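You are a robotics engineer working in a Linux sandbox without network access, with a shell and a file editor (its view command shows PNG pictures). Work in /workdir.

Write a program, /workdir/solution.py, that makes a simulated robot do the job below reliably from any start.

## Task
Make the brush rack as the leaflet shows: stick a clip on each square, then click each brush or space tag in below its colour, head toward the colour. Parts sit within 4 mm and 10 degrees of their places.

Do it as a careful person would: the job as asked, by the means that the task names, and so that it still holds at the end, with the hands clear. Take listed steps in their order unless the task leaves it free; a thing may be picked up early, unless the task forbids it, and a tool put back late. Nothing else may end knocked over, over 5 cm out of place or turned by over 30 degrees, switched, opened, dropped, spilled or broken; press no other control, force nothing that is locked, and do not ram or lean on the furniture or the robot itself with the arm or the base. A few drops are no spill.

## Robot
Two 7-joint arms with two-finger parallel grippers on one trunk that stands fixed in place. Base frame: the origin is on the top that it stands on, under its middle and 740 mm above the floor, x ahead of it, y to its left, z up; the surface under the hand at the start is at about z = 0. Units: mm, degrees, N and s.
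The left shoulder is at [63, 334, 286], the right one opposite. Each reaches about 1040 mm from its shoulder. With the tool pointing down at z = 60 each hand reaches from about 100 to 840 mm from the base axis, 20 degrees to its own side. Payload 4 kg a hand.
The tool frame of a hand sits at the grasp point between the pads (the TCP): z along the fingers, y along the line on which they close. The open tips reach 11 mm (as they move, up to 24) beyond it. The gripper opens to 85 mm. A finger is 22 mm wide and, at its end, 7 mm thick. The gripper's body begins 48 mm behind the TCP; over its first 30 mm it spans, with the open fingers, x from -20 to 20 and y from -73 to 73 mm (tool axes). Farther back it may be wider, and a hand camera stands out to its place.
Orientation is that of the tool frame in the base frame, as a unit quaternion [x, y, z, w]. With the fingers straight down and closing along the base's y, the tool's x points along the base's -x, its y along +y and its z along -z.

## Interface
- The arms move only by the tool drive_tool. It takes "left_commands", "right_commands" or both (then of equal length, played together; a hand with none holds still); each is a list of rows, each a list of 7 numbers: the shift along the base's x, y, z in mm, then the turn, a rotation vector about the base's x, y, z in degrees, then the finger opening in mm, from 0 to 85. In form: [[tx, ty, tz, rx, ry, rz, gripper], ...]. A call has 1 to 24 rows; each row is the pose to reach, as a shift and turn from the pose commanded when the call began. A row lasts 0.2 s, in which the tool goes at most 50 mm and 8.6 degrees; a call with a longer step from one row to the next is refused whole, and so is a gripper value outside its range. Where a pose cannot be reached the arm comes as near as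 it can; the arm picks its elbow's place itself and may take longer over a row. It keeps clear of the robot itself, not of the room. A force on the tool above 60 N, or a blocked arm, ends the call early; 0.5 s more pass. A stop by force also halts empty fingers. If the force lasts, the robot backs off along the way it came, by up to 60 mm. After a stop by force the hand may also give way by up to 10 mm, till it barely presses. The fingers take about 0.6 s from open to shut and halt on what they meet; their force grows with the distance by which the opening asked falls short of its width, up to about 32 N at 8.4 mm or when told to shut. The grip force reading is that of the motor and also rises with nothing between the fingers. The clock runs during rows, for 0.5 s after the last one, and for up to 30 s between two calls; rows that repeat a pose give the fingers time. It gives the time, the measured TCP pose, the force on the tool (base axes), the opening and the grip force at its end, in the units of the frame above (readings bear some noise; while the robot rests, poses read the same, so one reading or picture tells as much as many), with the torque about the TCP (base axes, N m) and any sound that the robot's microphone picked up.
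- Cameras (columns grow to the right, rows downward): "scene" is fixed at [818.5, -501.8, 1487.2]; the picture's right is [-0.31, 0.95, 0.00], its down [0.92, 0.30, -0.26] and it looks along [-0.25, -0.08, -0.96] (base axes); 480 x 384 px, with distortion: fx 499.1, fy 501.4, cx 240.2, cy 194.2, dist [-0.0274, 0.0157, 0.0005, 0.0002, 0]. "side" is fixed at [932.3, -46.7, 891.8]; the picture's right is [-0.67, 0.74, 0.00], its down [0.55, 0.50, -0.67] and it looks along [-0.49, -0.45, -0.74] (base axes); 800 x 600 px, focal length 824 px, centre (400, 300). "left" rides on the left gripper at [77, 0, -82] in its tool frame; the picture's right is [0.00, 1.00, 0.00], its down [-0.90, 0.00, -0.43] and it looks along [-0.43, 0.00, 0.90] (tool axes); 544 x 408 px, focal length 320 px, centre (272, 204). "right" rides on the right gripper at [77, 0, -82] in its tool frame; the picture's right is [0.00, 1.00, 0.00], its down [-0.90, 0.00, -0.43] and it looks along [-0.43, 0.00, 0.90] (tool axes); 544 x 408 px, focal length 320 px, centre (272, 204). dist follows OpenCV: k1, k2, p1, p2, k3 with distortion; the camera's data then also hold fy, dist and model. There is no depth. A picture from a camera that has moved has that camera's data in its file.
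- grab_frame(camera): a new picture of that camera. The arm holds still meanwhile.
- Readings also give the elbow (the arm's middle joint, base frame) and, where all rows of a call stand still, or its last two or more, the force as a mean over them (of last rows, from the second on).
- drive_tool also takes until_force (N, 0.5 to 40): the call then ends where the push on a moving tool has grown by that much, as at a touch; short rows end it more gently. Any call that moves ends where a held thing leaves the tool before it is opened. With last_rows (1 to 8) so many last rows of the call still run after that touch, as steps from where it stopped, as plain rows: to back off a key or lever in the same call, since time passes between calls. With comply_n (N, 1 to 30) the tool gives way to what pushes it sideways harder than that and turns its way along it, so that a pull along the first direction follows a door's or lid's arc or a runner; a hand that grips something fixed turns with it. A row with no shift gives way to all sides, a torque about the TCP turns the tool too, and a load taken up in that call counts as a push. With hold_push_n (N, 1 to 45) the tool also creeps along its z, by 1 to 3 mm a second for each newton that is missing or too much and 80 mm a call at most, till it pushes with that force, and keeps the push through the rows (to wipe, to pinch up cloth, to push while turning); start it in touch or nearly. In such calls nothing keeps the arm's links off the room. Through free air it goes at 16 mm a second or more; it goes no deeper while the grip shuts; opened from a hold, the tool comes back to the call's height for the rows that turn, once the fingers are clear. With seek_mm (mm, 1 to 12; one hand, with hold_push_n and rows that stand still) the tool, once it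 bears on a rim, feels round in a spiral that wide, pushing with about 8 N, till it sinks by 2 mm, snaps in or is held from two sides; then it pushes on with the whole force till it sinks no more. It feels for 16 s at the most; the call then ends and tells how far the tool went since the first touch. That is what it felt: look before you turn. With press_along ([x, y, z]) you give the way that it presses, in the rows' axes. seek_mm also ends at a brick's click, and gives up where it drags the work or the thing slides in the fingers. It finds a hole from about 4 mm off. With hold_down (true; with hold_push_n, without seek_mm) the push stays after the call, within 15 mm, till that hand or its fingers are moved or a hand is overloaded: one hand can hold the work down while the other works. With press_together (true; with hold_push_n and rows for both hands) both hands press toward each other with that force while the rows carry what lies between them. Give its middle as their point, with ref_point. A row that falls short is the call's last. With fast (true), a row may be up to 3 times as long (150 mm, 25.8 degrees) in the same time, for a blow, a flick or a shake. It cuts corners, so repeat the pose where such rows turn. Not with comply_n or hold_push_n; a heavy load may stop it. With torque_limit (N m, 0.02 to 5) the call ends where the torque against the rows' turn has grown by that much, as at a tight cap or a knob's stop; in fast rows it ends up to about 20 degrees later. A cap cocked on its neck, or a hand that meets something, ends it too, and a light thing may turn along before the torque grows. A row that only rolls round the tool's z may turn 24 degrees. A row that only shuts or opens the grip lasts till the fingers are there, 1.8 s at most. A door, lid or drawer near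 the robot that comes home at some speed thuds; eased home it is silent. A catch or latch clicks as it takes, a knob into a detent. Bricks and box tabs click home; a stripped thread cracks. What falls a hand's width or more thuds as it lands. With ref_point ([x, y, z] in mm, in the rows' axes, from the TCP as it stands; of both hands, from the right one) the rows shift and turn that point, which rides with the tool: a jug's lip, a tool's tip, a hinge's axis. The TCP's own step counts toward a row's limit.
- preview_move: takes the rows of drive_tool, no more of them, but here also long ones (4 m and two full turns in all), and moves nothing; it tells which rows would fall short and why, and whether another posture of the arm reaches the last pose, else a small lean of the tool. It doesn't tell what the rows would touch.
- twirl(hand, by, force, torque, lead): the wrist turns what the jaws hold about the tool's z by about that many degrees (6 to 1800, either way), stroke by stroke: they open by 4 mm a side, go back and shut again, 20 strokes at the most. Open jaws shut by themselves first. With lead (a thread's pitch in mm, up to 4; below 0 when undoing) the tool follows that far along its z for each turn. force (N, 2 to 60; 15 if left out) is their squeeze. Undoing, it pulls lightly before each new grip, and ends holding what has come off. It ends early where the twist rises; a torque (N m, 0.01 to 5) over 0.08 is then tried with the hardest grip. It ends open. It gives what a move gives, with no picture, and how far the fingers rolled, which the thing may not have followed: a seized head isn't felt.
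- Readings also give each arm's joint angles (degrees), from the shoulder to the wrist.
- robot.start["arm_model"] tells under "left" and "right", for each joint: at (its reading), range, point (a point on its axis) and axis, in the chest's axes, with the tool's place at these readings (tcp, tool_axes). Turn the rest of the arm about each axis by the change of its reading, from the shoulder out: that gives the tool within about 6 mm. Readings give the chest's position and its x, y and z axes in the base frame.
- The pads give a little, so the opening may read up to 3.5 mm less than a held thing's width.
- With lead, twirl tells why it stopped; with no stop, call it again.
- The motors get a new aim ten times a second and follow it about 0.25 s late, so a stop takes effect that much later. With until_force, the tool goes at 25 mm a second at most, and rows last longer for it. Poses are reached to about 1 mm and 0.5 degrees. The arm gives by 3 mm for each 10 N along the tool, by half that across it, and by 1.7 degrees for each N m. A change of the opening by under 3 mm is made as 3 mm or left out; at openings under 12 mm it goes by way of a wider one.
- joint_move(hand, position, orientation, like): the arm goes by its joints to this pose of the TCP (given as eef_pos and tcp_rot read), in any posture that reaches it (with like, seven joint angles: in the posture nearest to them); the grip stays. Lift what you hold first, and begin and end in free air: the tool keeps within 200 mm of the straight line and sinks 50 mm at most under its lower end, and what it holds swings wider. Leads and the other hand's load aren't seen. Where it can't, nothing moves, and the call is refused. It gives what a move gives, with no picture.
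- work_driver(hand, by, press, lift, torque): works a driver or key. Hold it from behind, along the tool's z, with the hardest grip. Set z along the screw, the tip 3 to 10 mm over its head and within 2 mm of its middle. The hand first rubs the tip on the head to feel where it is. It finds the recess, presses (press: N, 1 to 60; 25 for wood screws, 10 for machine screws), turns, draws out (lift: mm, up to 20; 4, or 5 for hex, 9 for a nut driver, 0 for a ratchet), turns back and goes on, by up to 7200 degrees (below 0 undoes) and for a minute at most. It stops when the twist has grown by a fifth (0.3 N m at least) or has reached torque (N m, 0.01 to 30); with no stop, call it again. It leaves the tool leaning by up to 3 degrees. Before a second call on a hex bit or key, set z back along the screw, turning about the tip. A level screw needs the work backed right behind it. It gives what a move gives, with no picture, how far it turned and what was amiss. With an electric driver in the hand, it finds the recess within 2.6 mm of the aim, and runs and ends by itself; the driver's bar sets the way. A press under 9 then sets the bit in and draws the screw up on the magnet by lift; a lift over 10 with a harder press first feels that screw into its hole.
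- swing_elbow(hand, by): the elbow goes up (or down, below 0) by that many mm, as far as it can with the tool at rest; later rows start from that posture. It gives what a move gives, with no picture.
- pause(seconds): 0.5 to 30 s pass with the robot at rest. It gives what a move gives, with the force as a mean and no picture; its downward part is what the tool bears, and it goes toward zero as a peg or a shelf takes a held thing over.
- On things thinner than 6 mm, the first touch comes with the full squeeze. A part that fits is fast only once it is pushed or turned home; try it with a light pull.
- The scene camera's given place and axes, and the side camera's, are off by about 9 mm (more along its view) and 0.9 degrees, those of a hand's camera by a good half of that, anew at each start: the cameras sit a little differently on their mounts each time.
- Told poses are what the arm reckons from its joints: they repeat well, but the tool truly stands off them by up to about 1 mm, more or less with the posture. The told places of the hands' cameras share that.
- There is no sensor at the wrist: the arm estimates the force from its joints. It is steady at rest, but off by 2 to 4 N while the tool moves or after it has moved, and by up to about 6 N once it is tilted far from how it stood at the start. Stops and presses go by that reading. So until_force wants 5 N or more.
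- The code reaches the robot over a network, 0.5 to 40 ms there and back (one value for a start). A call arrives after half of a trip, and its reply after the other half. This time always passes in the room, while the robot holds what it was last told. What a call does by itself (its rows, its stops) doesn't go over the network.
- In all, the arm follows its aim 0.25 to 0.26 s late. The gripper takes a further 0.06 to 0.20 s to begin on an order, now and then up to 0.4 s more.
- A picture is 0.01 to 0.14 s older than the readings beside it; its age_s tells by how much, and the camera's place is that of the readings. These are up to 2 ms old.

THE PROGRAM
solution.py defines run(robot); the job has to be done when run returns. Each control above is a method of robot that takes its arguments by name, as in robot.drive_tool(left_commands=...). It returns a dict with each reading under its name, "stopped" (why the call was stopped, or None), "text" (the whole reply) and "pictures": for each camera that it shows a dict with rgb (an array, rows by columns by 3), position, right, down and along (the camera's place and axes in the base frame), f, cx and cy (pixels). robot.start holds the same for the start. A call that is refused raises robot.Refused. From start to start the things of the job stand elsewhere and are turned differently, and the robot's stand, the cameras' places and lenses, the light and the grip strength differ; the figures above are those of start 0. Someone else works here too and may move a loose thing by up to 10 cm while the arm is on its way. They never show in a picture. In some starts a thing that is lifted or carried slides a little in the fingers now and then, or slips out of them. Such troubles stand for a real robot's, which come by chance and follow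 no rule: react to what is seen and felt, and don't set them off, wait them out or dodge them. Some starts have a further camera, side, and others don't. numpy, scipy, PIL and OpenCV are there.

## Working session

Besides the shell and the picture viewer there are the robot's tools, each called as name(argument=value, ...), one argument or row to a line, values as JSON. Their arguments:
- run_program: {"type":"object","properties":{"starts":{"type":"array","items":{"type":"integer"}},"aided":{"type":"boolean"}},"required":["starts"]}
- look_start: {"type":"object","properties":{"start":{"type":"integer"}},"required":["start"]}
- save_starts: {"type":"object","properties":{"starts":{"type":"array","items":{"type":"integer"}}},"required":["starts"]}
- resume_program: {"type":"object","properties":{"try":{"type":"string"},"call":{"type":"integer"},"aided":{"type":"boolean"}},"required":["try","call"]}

Start 0 reads:
time_s: 0.0
left_eef_pos: [579.4, -31.5, 265.5]
left_tcp_rot: [0.0, 1.0, 0.0, 0.0]
left_contact_force: [0.0, 0.0, 0.0]
left_wrist_torque: [0.0, 0.0, 0.0]
left_gripper_width: 85.3
left_grip_force: 0.1
left_joint angles: [33.2, 49.5, -4.8, 37.9, 3.6, 92.7, 143.8]
left_elbow: [330.0, 159.1, 559.9]
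right_eef_pos: [206.5, -781.2, 250.8]
right_tcp_rot: [0.0, 1.0, 0.0, 0.0]
right_contact_force: [0.0, 0.0, 0.0]
right_wrist_torque: [0.0, 0.0, 0.0]
right_gripper_width: 85.3
right_grip_force: 0.0
right_joint angles: [-57.0, 25.8, 23.2, 85.3, -10.4, 71.0, -98.5]
right_elbow: [156.0, -489.0, 664.2]
chest position: [-0.0, -0.1, 285.6]
chest axes: [[1.0, -0.0002, 0.0], [0.0002, 1.0, 0.0], [0.0, 0.0, 1.0]]
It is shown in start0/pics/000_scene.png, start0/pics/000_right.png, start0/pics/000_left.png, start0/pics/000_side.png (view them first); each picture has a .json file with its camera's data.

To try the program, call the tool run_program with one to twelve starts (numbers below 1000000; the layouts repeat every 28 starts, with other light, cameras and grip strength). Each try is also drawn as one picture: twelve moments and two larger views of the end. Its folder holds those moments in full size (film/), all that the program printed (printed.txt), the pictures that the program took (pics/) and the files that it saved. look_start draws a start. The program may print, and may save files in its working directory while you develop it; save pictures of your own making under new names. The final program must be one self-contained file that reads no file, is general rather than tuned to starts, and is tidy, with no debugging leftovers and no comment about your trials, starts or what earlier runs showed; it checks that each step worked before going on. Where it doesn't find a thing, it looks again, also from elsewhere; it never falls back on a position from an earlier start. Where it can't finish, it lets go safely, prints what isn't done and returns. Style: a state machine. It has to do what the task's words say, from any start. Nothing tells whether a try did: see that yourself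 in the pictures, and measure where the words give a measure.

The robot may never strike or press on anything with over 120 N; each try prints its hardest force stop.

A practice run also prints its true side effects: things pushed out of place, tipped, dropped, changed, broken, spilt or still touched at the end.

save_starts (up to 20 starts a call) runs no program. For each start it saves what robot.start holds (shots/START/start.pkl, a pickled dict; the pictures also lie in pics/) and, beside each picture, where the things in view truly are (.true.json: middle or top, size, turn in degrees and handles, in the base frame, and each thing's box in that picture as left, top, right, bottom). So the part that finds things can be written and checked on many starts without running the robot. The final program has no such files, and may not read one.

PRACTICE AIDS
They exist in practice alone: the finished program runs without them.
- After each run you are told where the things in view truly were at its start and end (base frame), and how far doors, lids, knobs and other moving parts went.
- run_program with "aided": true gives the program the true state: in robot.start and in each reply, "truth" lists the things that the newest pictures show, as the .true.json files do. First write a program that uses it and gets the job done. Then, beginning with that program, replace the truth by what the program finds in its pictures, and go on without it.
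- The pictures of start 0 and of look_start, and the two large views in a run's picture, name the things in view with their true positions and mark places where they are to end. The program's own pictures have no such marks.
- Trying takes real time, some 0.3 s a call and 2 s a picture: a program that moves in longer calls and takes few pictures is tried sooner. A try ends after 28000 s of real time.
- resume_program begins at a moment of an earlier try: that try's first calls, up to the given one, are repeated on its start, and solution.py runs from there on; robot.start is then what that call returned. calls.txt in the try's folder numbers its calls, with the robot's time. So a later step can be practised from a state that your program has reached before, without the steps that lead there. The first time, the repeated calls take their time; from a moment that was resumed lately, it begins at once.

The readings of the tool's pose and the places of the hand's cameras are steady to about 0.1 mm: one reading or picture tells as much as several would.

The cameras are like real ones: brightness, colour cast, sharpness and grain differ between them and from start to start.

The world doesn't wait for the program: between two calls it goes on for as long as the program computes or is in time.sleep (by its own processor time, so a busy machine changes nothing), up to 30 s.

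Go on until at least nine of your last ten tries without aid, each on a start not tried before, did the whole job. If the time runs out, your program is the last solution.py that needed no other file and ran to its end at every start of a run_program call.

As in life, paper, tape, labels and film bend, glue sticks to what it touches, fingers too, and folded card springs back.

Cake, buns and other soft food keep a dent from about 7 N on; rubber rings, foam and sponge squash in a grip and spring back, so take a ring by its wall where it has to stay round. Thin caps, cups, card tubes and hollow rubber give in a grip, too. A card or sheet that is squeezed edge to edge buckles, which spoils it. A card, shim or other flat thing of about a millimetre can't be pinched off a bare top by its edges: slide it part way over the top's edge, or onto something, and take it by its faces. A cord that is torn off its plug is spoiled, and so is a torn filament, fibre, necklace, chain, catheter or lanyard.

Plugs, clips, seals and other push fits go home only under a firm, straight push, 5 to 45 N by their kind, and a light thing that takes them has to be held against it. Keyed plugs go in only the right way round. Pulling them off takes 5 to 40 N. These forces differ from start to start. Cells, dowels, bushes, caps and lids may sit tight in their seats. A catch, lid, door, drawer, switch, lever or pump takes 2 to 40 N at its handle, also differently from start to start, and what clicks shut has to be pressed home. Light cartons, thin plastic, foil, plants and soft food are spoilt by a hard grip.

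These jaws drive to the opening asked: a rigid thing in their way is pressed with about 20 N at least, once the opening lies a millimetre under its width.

```bash
cd /workdir; ls -laR . | head -50; for f in start0/pics/*.json; do echo $f; cat $f; echo; done; nproc; python3 -c "import cv2,scipy,numpy;print(cv2.__version__,scipy.__version__,numpy.__version__)"
```

```text
.:
total 16
drwxr-xr-x  4 agent agent 4096 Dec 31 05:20 .
drwxr-xr-x 22 root  root  4096 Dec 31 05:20 ..
drwxr-xr-x  2 agent agent 4096 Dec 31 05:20 pics
drwxr-xr-x  3 agent agent 4096 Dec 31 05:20 start0

./pics:
total 8
drwxr-xr-x 2 agent agent 4096 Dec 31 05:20 .
drwxr-xr-x 4 agent agent 4096 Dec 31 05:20 ..

./start0:
total 12
drwxr-xr-x 3 agent agent 4096 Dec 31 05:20 .
drwxr-xr-x 4 agent agent 4096 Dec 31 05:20 ..
drwxr-xr-x 2 agent agent 4096 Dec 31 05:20 pics

./start0/pics:
total 1664
drwxr-xr-x 2 agent agent   4096 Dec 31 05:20 .
drwxr-xr-x 3 agent agent   4096 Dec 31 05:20 ..
-rw-r--r-- 1 agent agent    193 Jan  1  1970 000_left.json
-rw-r--r-- 1 agent agent 307077 Jan  1  1970 000_left.png
-rw-r--r-- 1 agent agent    195 Jan  1  1970 000_right.json
-rw-r--r-- 1 agent agent 272953 Jan  1  1970 000_right.png
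-rw-r--r-- 1 agent agent    275 Jan  1  1970 000_scene.json
-rw-r--r-- 1 agent agent 311074 Jan  1  1970 000_scene.png
-rw-r--r-- 1 agent agent    194 Jan  1  1970 000_side.json
-rw-r--r-- 1 agent agent 786023 Jan  1  1970 000_side.png
start0/pics/000_left.json
{"position": [502.5, -31.8, 346.6], "right": [0.0008, 1.0, 0.0001], "down": [0.9025, -0.0007, 0.4308], "along": [0.4308, -0.0002, -0.9025], "f": 319.5, "cx": 272.0, "cy": 204.0, "age_s": 0.053}
start0/pics/000_right.json
{"position": [129.4, -781.5, 332.2], "right": [0.0005, 1.0, -0.0001], "down": [0.9026, -0.0005, 0.4306], "along": [0.4306, -0.0003, -0.9025], "f": 319.5, "cx": 272.0, "cy": 204.0, "age_s": 0.034}
start0/pics/000_scene.json
{"position": [818.5, -501.8, 1487.2], "right": [-0.3085, 0.9512, 0.0], "down": [0.9173, 0.2974, -0.2648], "along": [-0.2519, -0.0817, -0.9643], "f": 499.1, "cx": 240.2, "cy": 194.2, "fy": 501.4, "dist": [-0.0274, 0.0157, 0.0005, 0.0002, 0], "model": "radial", "age_s": 0.052}
start0/pics/000_side.json
{"position": [932.3, -46.7, 891.8], "right": [-0.6747, 0.7381, 0.0], "down": [0.5481, 0.501, -0.6698], "along": [-0.4944, -0.4519, -0.7425], "f": 824.2, "cx": 400.0, "cy": 300.0, "age_s": 0.054}
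2
4.12.0 1.16.1 2.3.5
```

View /workdir/start0/pics/000_scene.png

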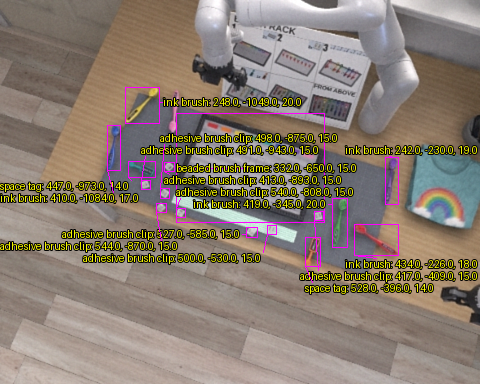

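View /workdir/start0/pics/000_right.png

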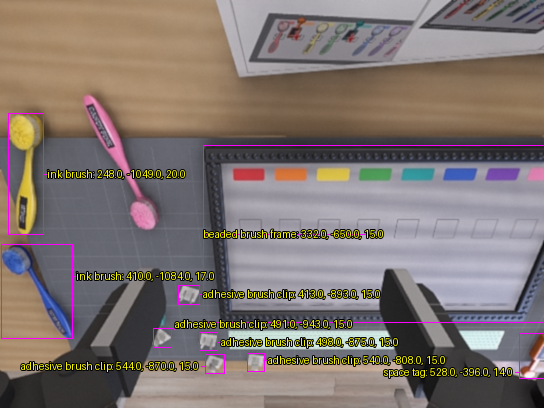

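View /workdir/start0/pics/000_left.png

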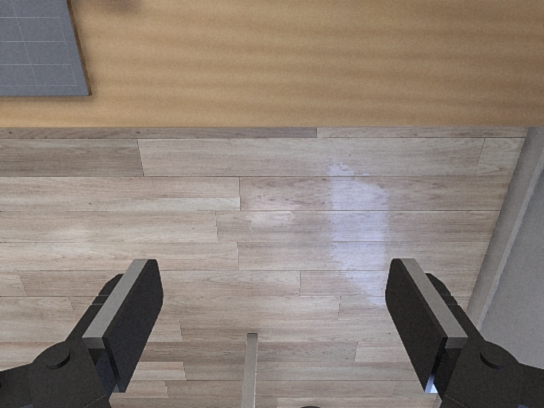

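View /workdir/start0/pics/000_side.png

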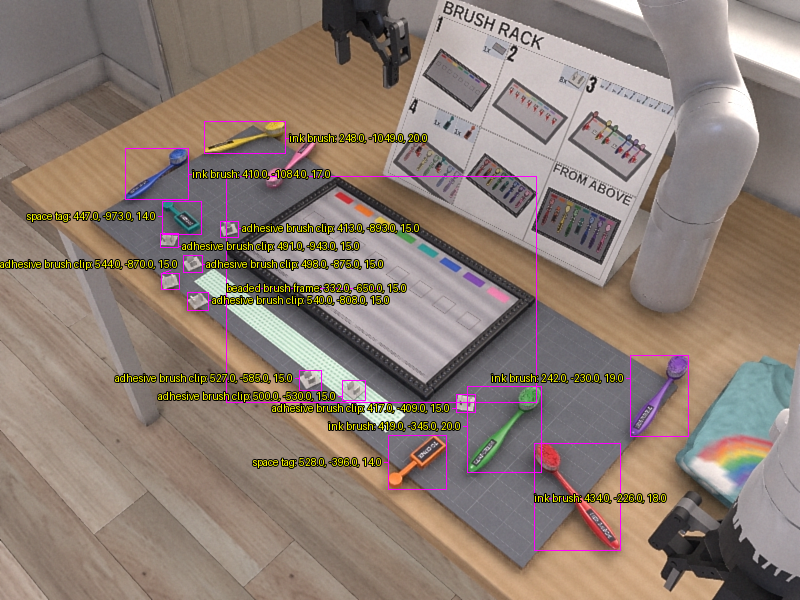

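save_starts(
  starts=[0,1,2,3,4,5,6,7,8,9,10,11,12,13],
)

```text
shots/0: start.pkl, pics/000_scene.true.json, pics/000_right.true.json, pics/000_left.true.json, pics/000_side.true.json
shots/1: start.pkl, pics/000_scene.true.json, pics/000_right.true.json, pics/000_left.true.json, pics/000_side.true.json
shots/2: start.pkl, pics/000_scene.true.json, pics/000_right.true.json, pics/000_left.true.json, pics/000_side.true.json
shots/3: start.pkl, pics/000_scene.true.json, pics/000_right.true.json, pics/000_left.true.json, pics/000_side.true.json
shots/4: start.pkl, pics/000_scene.true.json, pics/000_right.true.json, pics/000_left.true.json, pics/000_side.true.json
shots/5: start.pkl, pics/000_scene.true.json, pics/000_right.true.json, pics/000_left.true.json, pics/000_side.true.json
shots/6: start.pkl, pics/000_scene.true.json, pics/000_right.true.json, pics/000_left.true.json, pics/000_side.true.json
shots/7: start.pkl, pics/000_scene.true.json, pics/000_right.true.json, pics/000_left.true.json, pics/000_side.true.json
shots/8: start.pkl, pics/000_scene.true.json, pics/000_right.true.json, pics/000_left.true.json, pics/000_side.true.json
shots/9: start.pkl, pics/000_scene.true.json, pics/000_right.true.json, pics/000_left.true.json, pics/000_side.true.json
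shots/10: start.pkl, pics/000_scene.true.json, pics/000_right.true.json, pics/000_left.true.json, pics/000_side.true.json
shots/11: start.pkl, pics/000_scene.true.json, pics/000_right.true.json, pics/000_left.true.json, pics/000_side.true.json
shots/12: start.pkl, pics/000_scene.true.json, pics/000_right.true.json, pics/000_left.true.json, pics/000_side.true.json
shots/13: start.pkl, pics/000_scene.true.json, pics/000_right.true.json, pics/000_left.true.json, pics/000_side.true.json
```

look_start(
  start=1,
)

```text
time_s: 0.0
left_eef_pos: [371.9, -57.3, 337.2]
left_tcp_rot: [0.0, 1.0, 0.0, 0.0]
left_contact_force: [0.0, 0.0, 0.0]
left_wrist_torque: [0.0, 0.0, 0.0]
left_gripper_width: 85.3
left_grip_force: 0.1
left_joint angles: [52.2, 25.8, 2.1, 67.5, -0.9, 86.7, 129.7]
left_elbow: [176.1, 189.0, 665.0]
right_eef_pos: [423.0, -533.6, 266.1]
right_tcp_rot: [0.0, 1.0, 0.0, 0.001]
right_contact_force: [0.0, 0.0, 0.0]
right_wrist_torque: [0.0, 0.0, 0.0]
right_gripper_width: 85.3
right_grip_force: 0.1
right_joint angles: [-3.1, 18.5, 35.7, 95.1, -11.4, 70.0, -138.7]
right_elbow: [195.9, -344.0, 683.9]
chest position: [-0.0, 0.0, 285.7]
chest axes: [[1.0, -0.0002, 0.0], [0.0002, 1.0, 0.0], [0.0, 0.0, 1.0]]
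pictures: runs/002_start1/pics/000_scene.png, runs/002_start1/pics/000_right.png, runs/002_start1/pics/000_left.png, runs/002_start1/pics/000_side.png
```

save_starts(
  starts=[14,15,16,17,18,19,20,21,22,23,24,25,26,27],
)

```text
shots/14: start.pkl, pics/000_scene.true.json, pics/000_right.true.json, pics/000_left.true.json, pics/000_side.true.json
shots/15: start.pkl, pics/000_scene.true.json, pics/000_right.true.json, pics/000_left.true.json, pics/000_side.true.json
shots/16: start.pkl, pics/000_scene.true.json, pics/000_right.true.json, pics/000_left.true.json, pics/000_side.true.json
shots/17: start.pkl, pics/000_scene.true.json, pics/000_right.true.json, pics/000_left.true.json, pics/000_side.true.json
shots/18: start.pkl, pics/000_scene.true.json, pics/000_right.true.json, pics/000_left.true.json, pics/000_side.true.json
shots/19: start.pkl, pics/000_scene.true.json, pics/000_right.true.json, pics/000_left.true.json, pics/000_side.true.json
shots/20: start.pkl, pics/000_scene.true.json, pics/000_right.true.json, pics/000_left.true.json, pics/000_side.true.json
shots/21: start.pkl, pics/000_scene.true.json, pics/000_right.true.json, pics/000_left.true.json, pics/000_side.true.json
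shots/22: start.pkl, pics/000_scene.true.json, pics/000_right.true.json, pics/000_left.true.json, pics/000_side.true.json
shots/23: start.pkl, pics/000_scene.true.json, pics/000_right.true.json, pics/000_left.true.json, pics/000_side.true.json
shots/24: start.pkl, pics/000_scene.true.json, pics/000_right.true.json, pics/000_left.true.json, pics/000_side.true.json
shots/25: start.pkl, pics/000_scene.true.json, pics/000_right.true.json, pics/000_left.true.json, pics/000_side.true.json
shots/26: start.pkl, pics/000_scene.true.json, pics/000_right.true.json, pics/000_left.true.json, pics/000_side.true.json
shots/27: start.pkl, pics/000_scene.true.json, pics/000_right.true.json, pics/000_left.true.json, pics/000_side.true.json
```

```bash
cd /workdir; ls shots/0/pics shots/1/pics; cat shots/0/pics/000_side.true.json; echo; python3 -c "
import pickle
d=pickle.load(open('shots/0/start.pkl','rb'))
for k,v in d.items():
    if k!='pictures': print(k,v)
for k,v in d['pictures'].items(): print(k,{a:(b if a!='rgb' else b.shape) for a,b in v.items()})
"
```

```text
shots/0/pics:
000_left.json
000_left.png
000_left.true.json
000_right.json
000_right.png
000_right.true.json
000_scene.json
000_scene.png
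000_scene.true.json
000_side.json
000_side.png
000_side.true.json

shots/1/pics:
000_left.json
000_left.png
000_left.true.json
000_right.json
000_right.png
000_right.true.json
000_scene.json
000_scene.png
000_scene.true.json
000_side.json
000_side.png
000_side.true.json
{"time_s": 0.0, "things": [{"name": "beaded brush frame", "centre": [332.0, -650.0, 15.0], "size": [406.0, 238.0, 14.0], "yaw": 90.0, "tilt": 0, "foot_top_z": [8.0, 22.0], "box": [226, 176, 536, 402]}, {"name": "adhesive brush clip", "centre": [491.0, -943.0, 15.0], "size": [22.0, 22.0, 14.0], "yaw": 127.0, "tilt": 0, "foot_top_z": [8.0, 22.0], "box": [160, 233, 178, 247]}, {"name": "adhesive brush clip", "centre": [413.0, -893.0, 15.0], "size": [22.0, 22.0, 14.0], "yaw": -115.0, "tilt": 0, "foot_top_z": [8.0, 22.0], "box": [220, 221, 238, 237]}, {"name": "adhesive brush clip", "centre": [527.0, -585.0, 15.0], "size": [22.0, 22.0, 14.0], "yaw": 73.0, "tilt": 0, "foot_top_z": [8.0, 22.0], "box": [299, 370, 321, 390]}, {"name": "adhesive brush clip", "centre": [540.0, -808.0, 15.0], "size": [22.0, 22.0, 14.0], "yaw": 171.0, "tilt": 0, "foot_top_z": [8.0, 22.0], "box": [187, 292, 208, 310]}, {"name": "adhesive brush clip", "centre": [544.0, -870.0, 15.0], "size": [22.0, 22.0, 14.0], "yaw": 155.0, "tilt": 0, "foot_top_z": [8.0, 22.0], "box": [161, 273, 179, 289]}, {"name": "adhesive brush clip", "centre": [498.0, -875.0, 15.0], "size": [22.0, 22.0, 14.0], "yaw": -105.0, "tilt": 0, "foot_top_z": [8.0, 22.0], "box": [183, 255, 202, 272]}, {"name": "adhesive brush clip", "centre": [500.0, -530.0, 15.0], "size": [22.0, 22.0, 14.0], "yaw": 90.0, "tilt": 0, "foot_top_z": [8.0, 22.0], "box": [342, 380, 365, 400]}, {"name": "adhesive brush clip", "centre": [417.0, -409.0, 15.0], "size": [22.0, 22.0, 14.0], "yaw": -58.0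, "tilt": 0, "foot_top_z": [8.0, 22.0], "box": [456, 394, 475, 412]}, {"name": "ink brush", "centre": [434.0, -226.0, 18.0], "size": [23.0, 149.0, 24.0], "yaw": 164.0, "tilt": 2, "foot_top_z": [3.0, 33.0], "box": [534, 443, 620, 550]}, {"name": "space tag", "centre": [528.0, -396.0, 14.0], "size": [22.0, 86.0, 11.0], "yaw": -94.0, "tilt": 0, "foot_top_z": [8.0, 19.0], "box": [388, 435, 446, 489]}, {"name": "ink brush", "centre": [248.0, -1049.0, 20.0], "size": [23.0, 149.0, 24.0], "yaw": 69.0, "tilt": 1, "foot_top_z": [7.0, 32.0], "box": [204, 121, 285, 153]}, {"name": "ink brush", "centre": [419.0, -345.0, 20.0], "size": [23.0, 149.0, 24.0], "yaw": 94.0, "tilt": 0, "foot_top_z": [8.0, 32.0], "box": [467, 386, 541, 472]}, {"name": "space tag", "centre": [447.0, -973.0, 14.0], "size": [22.0, 86.0, 11.0], "yaw": 176.0, "tilt": 0, "foot_top_z": [8.0, 19.0], "box": [162, 201, 201, 234]}, {"name": "ink brush", "centre": [410.0, -1084.0, 17.0], "size": [23.0, 149.0, 24.0], "yaw": 104.0, "tilt": 5, "foot_top_z": [-1.0, 35.0], "box": [125, 148, 188, 199]}, {"name": "ink brush", "centre": [242.0, -230.0, 19.0], "size": [23.0, 149.0, 24.0], "yaw": 96.0, "tilt": 7, "foot_top_z": [3.0, 34.0], "box": [630, 355, 688, 436]}]}
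stopped None
text time_s: 0.0
left_eef_pos: [579.4, -31.5, 265.5]
left_tcp_rot: [0.0, 1.0, 0.0, 0.0]
left_contact_force: [0.0, 0.0, 0.0]
left_wrist_torque: [0.0, 0.0, 0.0]
left_gripper_width: 85.3
left_grip_force: 0.1
left_joint angles: [33.2, 49.5, -4.8, 37.9, 3.6, 92.7, 143.8]
left_elbow: [330.0, 159.1, 559.9]
right_eef_pos: [206.5, -781.2, 250.8]
right_tcp_rot: [0.0, 1.0, 0.0, 0.0]
right_contact_force: [0.0, 0.0, 0.0]
right_wrist_torque: [0.0, 0.0, 0.0]
right_gripper_width: 85.3
right_grip_force: 0.0
right_joint angles: [-57.0, 25.8, 23.2, 85.3, -10.4, 71.0, -98.5]
right_elbow: [156.0, -489.0, 664.2]
chest position: [-0.0, -0.1, 285.6]
chest axes: [[1.0, -0.0002, 0.0], [0.0002, 1.0, 0.0], [0.0, 0.0, 1.0]]
time_s 0.0
left_eef_pos [579.4, -31.5, 265.5]
left_tcp_rot [0.0, 1.0, 0.0, 0.0]
left_contact_force [0.0, 0.0, 0.0]
left_wrist_torque [0.0, 0.0, 0.0]
left_gripper_width 85.3
left_grip_force 0.1
left_joint angles [33.2, 49.5, -4.8, 37.9, 3.6, 92.7, 143.8]
left_elbow [330.0, 159.1, 559.9]
right_eef_pos [206.5, -781.2, 250.8]
right_tcp_rot [0.0, 1.0, 0.0, 0.0]
right_contact_force [0.0, 0.0, 0.0]
right_wrist_torque [0.0, 0.0, 0.0]
right_gripper_width 85.3
right_grip_force 0.0
right_joint angles [-57.0, 25.8, 23.2, 85.3, -10.4, 71.0, -98.5]
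right_elbow [156.0, -489.0, 664.2]
chest position [-0.0, -0.1, 285.6]
chest axes [[1.0, -0.0002, 0.0], [0.0002, 1.0, 0.0], [0.0, 0.0, 1.0]]
arm_model {'left': {'at': [33.23, 49.45, -4.8, 37.95, 3.64, 92.69, 143.83], 'range': [[-175.0, 175.0], [-126.0, 126.0], [-175.0, 175.0], [2.0, 145.0], [-175.0, 175.0], [-117.0, 117.0], [-175.0, 175.0]], 'point': [[60.0, 330.0, -128.3], [62.9, 334.5, 0.0], [200.2, 252.2, 136.8], [330.1, 159.5, 274.0], [494.4, 31.4, 284.2], [579.7, -31.2, 289.2], [579.6, -31.4, 121.7]], 'axis': [[0.0, 0.0, -1.0], [0.548, 0.8364, 0.0], [0.6356, -0.4164, 0.6501], [0.5916, 0.8037, -0.0636], [0.8062, -0.5898, 0.0471], [0.5904, 0.8071, -0.0002], [0.0, -0.0002, -1.0]], 'slides': [False, False, False, False, False, False, False], 'tcp': [579.6, -31.4, -20.3], 'tool_axes': [[-1.0, 0.0003, 0.0], [0.0003, 1.0, -0.0002], [0.0, -0.0002, -1.0]]}, 'right': {'at': [-56.95, 25.8, 23.22, 85.32, -10.45, 71.02, -98.49], 'range': [[-175.0, 175.0], [-126.0, 126.0], [-175.0, 175.0], [2.0, 145.0], [-175.0, 175.0], [-117.0, 117.0], [-175.0, 175.0]], 'point': [[60.0, -330.0, -128.3], [55.5, -332.9, 0.0], [100.1, -413.2, 189.4], [156.2, -488.6, 377.8], [191.4, -682.3, 308.9], [206.4, -781.3, 274.4], [206.5, -781.3, 107.0]], 'axis': [[0.0, 0.0, 1.0], [0.8382, 0.5454, 0.0], [-0.2374, 0.3648, -0.9003], [0.9639, 0.2036, -0.1716], [-0.1396, 0.9353, 0.3253], [0.989, 0.1477, -0.0001], [0.0001, 0.0001, 1.0]], 'slides': [False, False, False, False, False, False, False], 'tcp': [206.5, -781.3, -35.1], 'tool_axes': [[-1.0, -0.0002, 0.0001], [-0.0002, 1.0, -0.0001], [-0.0001, -0.0001, -1.0]]}}
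scene {'position': array([ 818.5, -501.8, 1487.2]), 'right': array([-0.3085,  0.9512,  0.    ]), 'down': array([ 0.9173,  0.2974, -0.2648]), 'along': array([-0.2519, -0.0817, -0.9643]), 'f': 499.1, 'cx': 240.2, 'cy': 194.2, 'fy': 501.4, 'dist': array([-0.0274,  0.0157,  0.0005,  0.0002,  0.    ]), 'model': 'radial', 'age_s': 0.052, 'rgb': (384, 480, 3)}
right {'position': array([ 129.4, -781.5,  332.2]), 'right': array([ 5.e-04,  1.e+00, -1.e-04]), 'down': array([ 9.026e-01, -5.000e-04,  4.306e-01]), 'along': array([ 4.306e-01, -3.000e-04, -9.025e-01]), 'f': 319.5, 'cx': 272.0, 'cy': 204.0, 'age_s': 0.034, 'rgb': (408, 544, 3)}
left {'position': array([502.5, -31.8, 346.6]), 'right': array([8.e-04, 1.e+00, 1.e-04]), 'down': array([ 9.025e-01, -7.000e-04,  4.308e-01]), 'along': array([ 4.308e-01, -2.000e-04, -9.025e-01]), 'f': 319.5, 'cx': 272.0, 'cy': 204.0, 'age_s': 0.053, 'rgb': (408, 544, 3)}
side {'position': array([932.3, -46.7, 891.8]), 'right': array([-0.6747,  0.7381,  0.    ]), 'down': array([ 0.5481,  0.501 , -0.6698]), 'along': array([-0.4944, -0.4519, -0.7425]), 'f': 824.2, 'cx': 400.0, 'cy': 300.0, 'age_s': 0.054, 'rgb': (600, 800, 3)}
```

View /workdir/shots/0/pics/000_side.png

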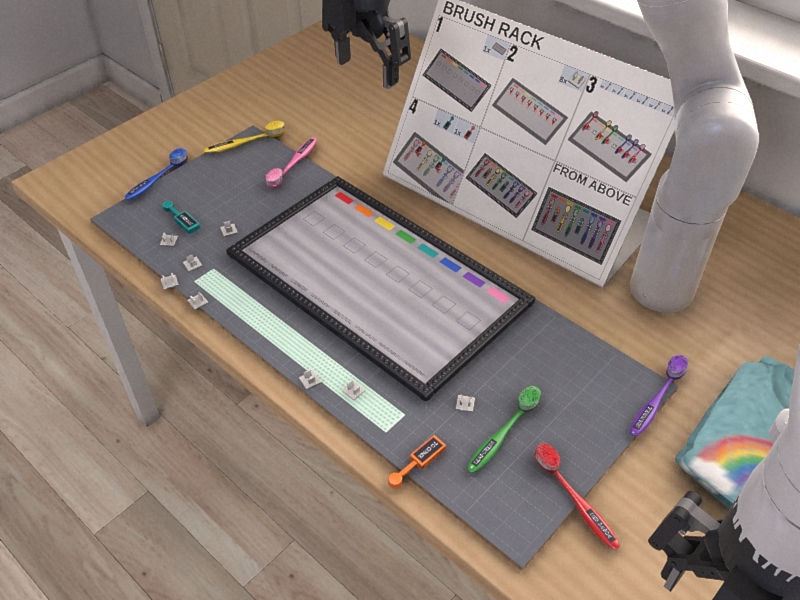

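View /workdir/runs/002_start1/pics/000_side.png

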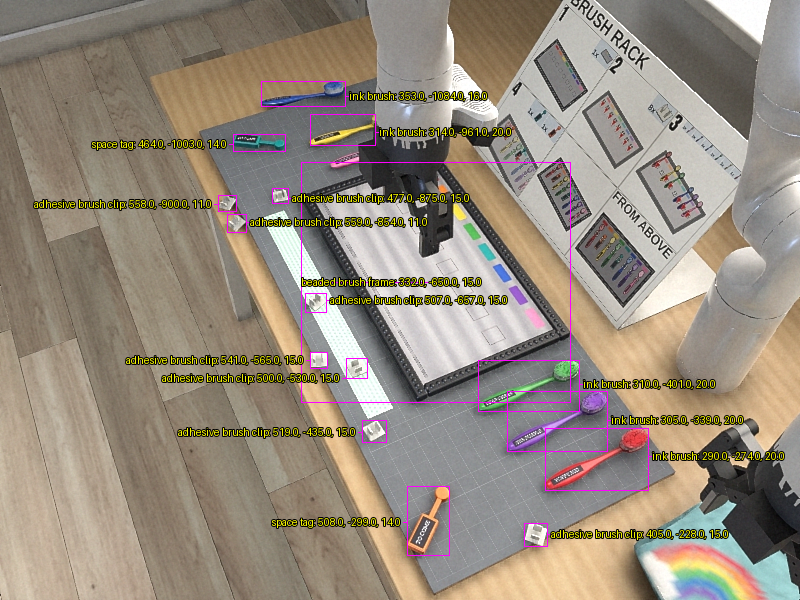

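```bash
cd /workdir; mkdir -p dev; cat > dev/truth.py <<'E'
import json,glob,pickle,numpy as np
def things(s):
    out=[]
    for f in glob.glob(f'/workdir/shots/{s}/pics/*.true.json'):
        for t in json.load(open(f))['things']:
            if not any(o['name']==t['name'] and o.get('centre')==t.get('centre') for o in out): out.append(t)
    return out
if __name__=='__main__':
    from collections import Counter
    for s in range(28):
        T=things(s); d=pickle.load(open(f'/workdir/shots/{s}/start.pkl','rb'))
        print(s,dict(Counter(t['name'] for t in T)),list(d['pictures']),d['left_eef_pos'],d['right_eef_pos'],d['chest position'])
        for t in T:
            if 'frame' in t['name']: print('    ',t['centre'],t['yaw'],t['size'])
E
python3 dev/truth.py
```

```text
0 {'beaded brush frame': 1, 'adhesive brush clip': 8, 'ink brush': 5, 'space tag': 2} ['scene', 'right', 'left', 'side'] [579.4, -31.5, 265.5] [206.5, -781.2, 250.8] [-0.0, -0.1, 285.6]
     [332.0, -650.0, 15.0] 90.0 [406.0, 238.0, 14.0]
1 {'beaded brush frame': 1, 'adhesive brush clip': 8, 'ink brush': 5, 'space tag': 2} ['scene', 'right', 'left', 'side'] [371.9, -57.3, 337.2] [423.0, -533.6, 266.1] [-0.0, 0.0, 285.7]
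     [332.0, -650.0, 15.0] 90.0 [406.0, 238.0, 14.0]
2 {'beaded brush frame': 1, 'adhesive brush clip': 8, 'ink brush': 5, 'space tag': 2} ['scene', 'right', 'left', 'side'] [375.8, -20.1, 255.0] [168.8, -662.8, 305.5] [0.1, 0.0, 286.0]
     [332.0, -650.0, 15.0] 90.0 [406.0, 238.0, 14.0]
3 {'beaded brush frame': 1, 'adhesive brush clip': 8, 'ink brush': 5, 'space tag': 2} ['scene', 'right', 'left', 'side'] [376.4, -15.2, 337.9] [207.3, -781.9, 263.2] [-0.1, 0.0, 285.9]
     [327.0, -663.0, 15.0] 89.0 [406.0, 238.0, 14.0]
4 {'beaded brush frame': 1, 'adhesive brush clip': 8, 'ink brush': 5, 'space tag': 2} ['scene', 'right', 'left', 'side'] [543.4, -4.3, 282.2] [473.9, -584.5, 246.3] [-0.1, -0.1, 285.7]
     [432.0, -550.0, 15.0] 90.0 [406.0, 238.0, 14.0]
5 {'beaded brush frame': 1, 'adhesive brush clip': 8, 'ink brush': 5, 'space tag': 2} ['scene', 'right', 'left', 'side'] [372.4, -48.7, 337.4] [453.2, -488.3, 257.4] [-0.0, -0.0, 285.7]
     [332.0, -650.0, 15.0] 90.0 [406.0, 238.0, 14.0]
6 {'beaded brush frame': 1, 'adhesive brush clip': 8, 'ink brush': 5, 'space tag': 2} ['scene', 'right', 'left', 'side'] [542.9, -23.7, 324.8] [423.9, -621.5, 274.3] [0.3, -0.1, 285.7]
     [332.0, -650.0, 15.0] 90.0 [406.0, 238.0, 14.0]
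7 {'beaded brush frame': 1, 'adhesive brush clip': 8, 'ink brush': 5, 'space tag': 2} ['scene', 'right', 'left', 'side'] [372.8, -50.6, 271.1] [67.8, -805.1, 298.5] [0.1, 0.1, 285.8]
     [326.0, -643.0, 15.0] 90.0 [406.0, 238.0, 14.0]
8 {'beaded brush frame': 1, 'adhesive brush clip': 8, 'ink brush': 5, 'space tag': 2} ['scene', 'right', 'left', 'side'] [375.2, -28.0, 271.2] [437.2, -612.3, 294.2] [-0.0, -0.1, 286.0]
     [432.0, -550.0, 15.0] 90.0 [406.0, 238.0, 14.0]
9 {'beaded brush frame': 1, 'adhesive brush clip': 8, 'ink brush': 5, 'space tag': 2} ['scene', 'right', 'left', 'side'] [373.8, -43.7, 255.0] [453.2, -530.3, 303.8] [0.1, 0.0, 285.7]
     [332.0, -600.0, 15.0] 90.0 [406.0, 238.0, 14.0]
10 {'beaded brush frame': 1, 'adhesive brush clip': 8, 'ink brush': 5, 'space tag': 2} ['scene', 'right', 'left', 'side'] [452.1, -85.1, 285.3] [169.5, -662.1, 352.6] [-0.2, -0.0, 285.9]
     [330.0, -655.0, 15.0] 90.0 [406.0, 238.0, 14.0]
11 {'beaded brush frame': 1, 'adhesive brush clip': 8, 'ink brush': 5, 'space tag': 2} ['scene', 'right', 'left', 'side'] [452.8, -76.2, 355.3] [410.5, -523.7, 339.3] [-0.0, 0.1, 285.8]
     [332.0, -650.0, 15.0] 90.0 [406.0, 238.0, 14.0]
12 {'beaded brush frame': 1, 'adhesive brush clip': 8, 'ink brush': 5, 'space tag': 2} ['scene', 'right', 'left', 'side'] [535.3, -94.6, 251.8] [208.7, -781.8, 288.7] [0.2, -0.0, 285.7]
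     [332.0, -650.0, 15.0] 90.0 [406.0, 238.0, 14.0]
13 {'beaded brush frame': 1, 'adhesive brush clip': 8, 'ink brush': 5, 'space tag': 2} ['scene', 'right', 'left', 'side'] [450.4, -90.4, 262.3] [168.4, -662.6, 320.0] [0.0, 0.2, 285.7]
     [332.0, -650.0, 15.0] 90.0 [406.0, 238.0, 14.0]
14 {'beaded brush frame': 1, 'adhesive brush clip': 8, 'ink brush': 5, 'space tag': 2} ['scene', 'right', 'left', 'side'] [374.8, -30.8, 272.6] [168.2, -662.9, 328.3] [0.1, 0.0, 285.8]
     [333.0, -670.0, 15.0] 91.0 [406.0, 238.0, 14.0]
15 {'beaded brush frame': 1, 'adhesive brush clip': 8, 'ink brush': 5, 'space tag': 2} ['scene', 'right', 'left', 'side'] [540.5, -58.2, 303.4] [393.0, -543.8, 297.3] [-0.0, 0.1, 285.7]
     [328.0, -648.0, 15.0] 91.0 [406.0, 238.0, 14.0]
16 {'beaded brush frame': 1, 'adhesive brush clip': 8, 'ink brush': 5, 'space tag': 2} ['scene', 'right', 'left', 'side'] [372.2, -59.9, 225.6] [166.2, -662.2, 313.5] [-0.1, -0.2, 285.7]
     [326.0, -661.0, 15.0] 89.0 [406.0, 238.0, 14.0]
17 {'beaded brush frame': 1, 'adhesive brush clip': 8, 'ink brush': 5, 'space tag': 2} ['scene', 'right', 'left', 'side'] [375.2, -37.8, 271.5] [400.9, -581.9, 296.8] [0.0, -0.1, 285.8]
     [336.0, -641.0, 15.0] 90.0 [406.0, 238.0, 14.0]
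18 {'beaded brush frame': 1, 'adhesive brush clip': 8, 'ink brush': 5, 'space tag': 2} ['scene', 'right', 'left', 'side'] [376.4, -4.7, 277.4] [170.6, -662.3, 320.3] [-0.1, 0.0, 285.9]
     [332.0, -650.0, 15.0] 90.0 [406.0, 238.0, 14.0]
19 {'beaded brush frame': 1, 'adhesive brush clip': 8, 'ink brush': 5, 'space tag': 2} ['scene', 'right', 'left', 'side'] [453.6, -74.2, 355.7] [411.5, -629.7, 291.3] [-0.1, 0.1, 285.8]
     [332.0, -650.0, 15.0] 90.0 [406.0, 238.0, 14.0]
20 {'beaded brush frame': 1, 'adhesive brush clip': 8, 'ink brush': 5, 'space tag': 2} ['scene', 'right', 'left', 'side'] [376.8, -5.9, 260.0] [170.1, -662.4, 348.9] [-0.0, -0.0, 285.9]
     [332.0, -650.0, 15.0] 90.0 [406.0, 238.0, 14.0]
21 {'beaded brush frame': 1, 'adhesive brush clip': 8, 'ink brush': 5, 'space tag': 2} ['scene', 'right', 'left', 'side'] [371.9, -56.8, 327.3] [208.4, -781.7, 285.2] [0.0, 0.0, 285.8]
     [330.0, -651.0, 15.0] 91.0 [406.0, 238.0, 14.0]
22 {'beaded brush frame': 1, 'adhesive brush clip': 8, 'ink brush': 5, 'space tag': 2} ['scene', 'right', 'left', 'side'] [542.2, -40.0, 306.1] [349.9, -491.7, 349.3] [0.0, -0.0, 285.8]
     [326.0, -654.0, 15.0] 90.0 [406.0, 238.0, 14.0]
23 {'beaded brush frame': 1, 'adhesive brush clip': 8, 'ink brush': 5, 'space tag': 2} ['scene', 'right', 'left', 'side'] [369.5, -72.4, 335.5] [168.4, -662.6, 327.3] [0.0, -0.0, 285.8]
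     [332.0, -650.0, 15.0] 90.0 [406.0, 238.0, 14.0]
24 {'beaded brush frame': 1, 'adhesive brush clip': 8, 'ink brush': 5, 'space tag': 2} ['scene', 'right', 'left', 'side'] [541.6, -43.3, 307.4] [207.5, -781.9, 304.9] [-0.0, 0.1, 285.9]
     [332.0, -700.0, 15.0] 90.0 [406.0, 238.0, 14.0]
25 {'beaded brush frame': 1, 'adhesive brush clip': 8, 'ink brush': 5, 'space tag': 2} ['scene', 'right', 'left', 'side'] [543.5, -5.9, 315.1] [429.5, -617.8, 303.9] [0.0, 0.0, 285.8]
     [334.0, -652.0, 15.0] 90.0 [406.0, 238.0, 14.0]
26 {'beaded brush frame': 1, 'adhesive brush clip': 8, 'ink brush': 5, 'space tag': 2} ['scene', 'right', 'left', 'side'] [543.2, -8.9, 306.3] [456.7, -566.4, 287.5] [0.0, -0.0, 285.8]
     [324.0, -688.0, 15.0] 90.0 [406.0, 238.0, 14.0]
27 {'beaded brush frame': 1, 'adhesive brush clip': 8, 'ink brush': 5, 'space tag': 2} ['scene', 'right', 'left', 'side'] [373.5, -44.9, 341.0] [434.3, -558.8, 350.0] [0.1, -0.1, 285.7]
     [332.0, -650.0, 15.0] 90.0 [406.0, 238.0, 14.0]
```

```bash
cd /workdir; python3 -c "
from PIL import Image
import numpy as np
for k in range(2):
    W=Image.new('RGB',(480*4,384*4))
    for i in range(14):
        s=k*14+i
        W.paste(Image.open(f'shots/{s}/pics/000_scene.png'),((i%4)*480,(i//4)*384))
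    W.save(f'dev/scenes{k}.png')
"
```

```text
(no output)
```

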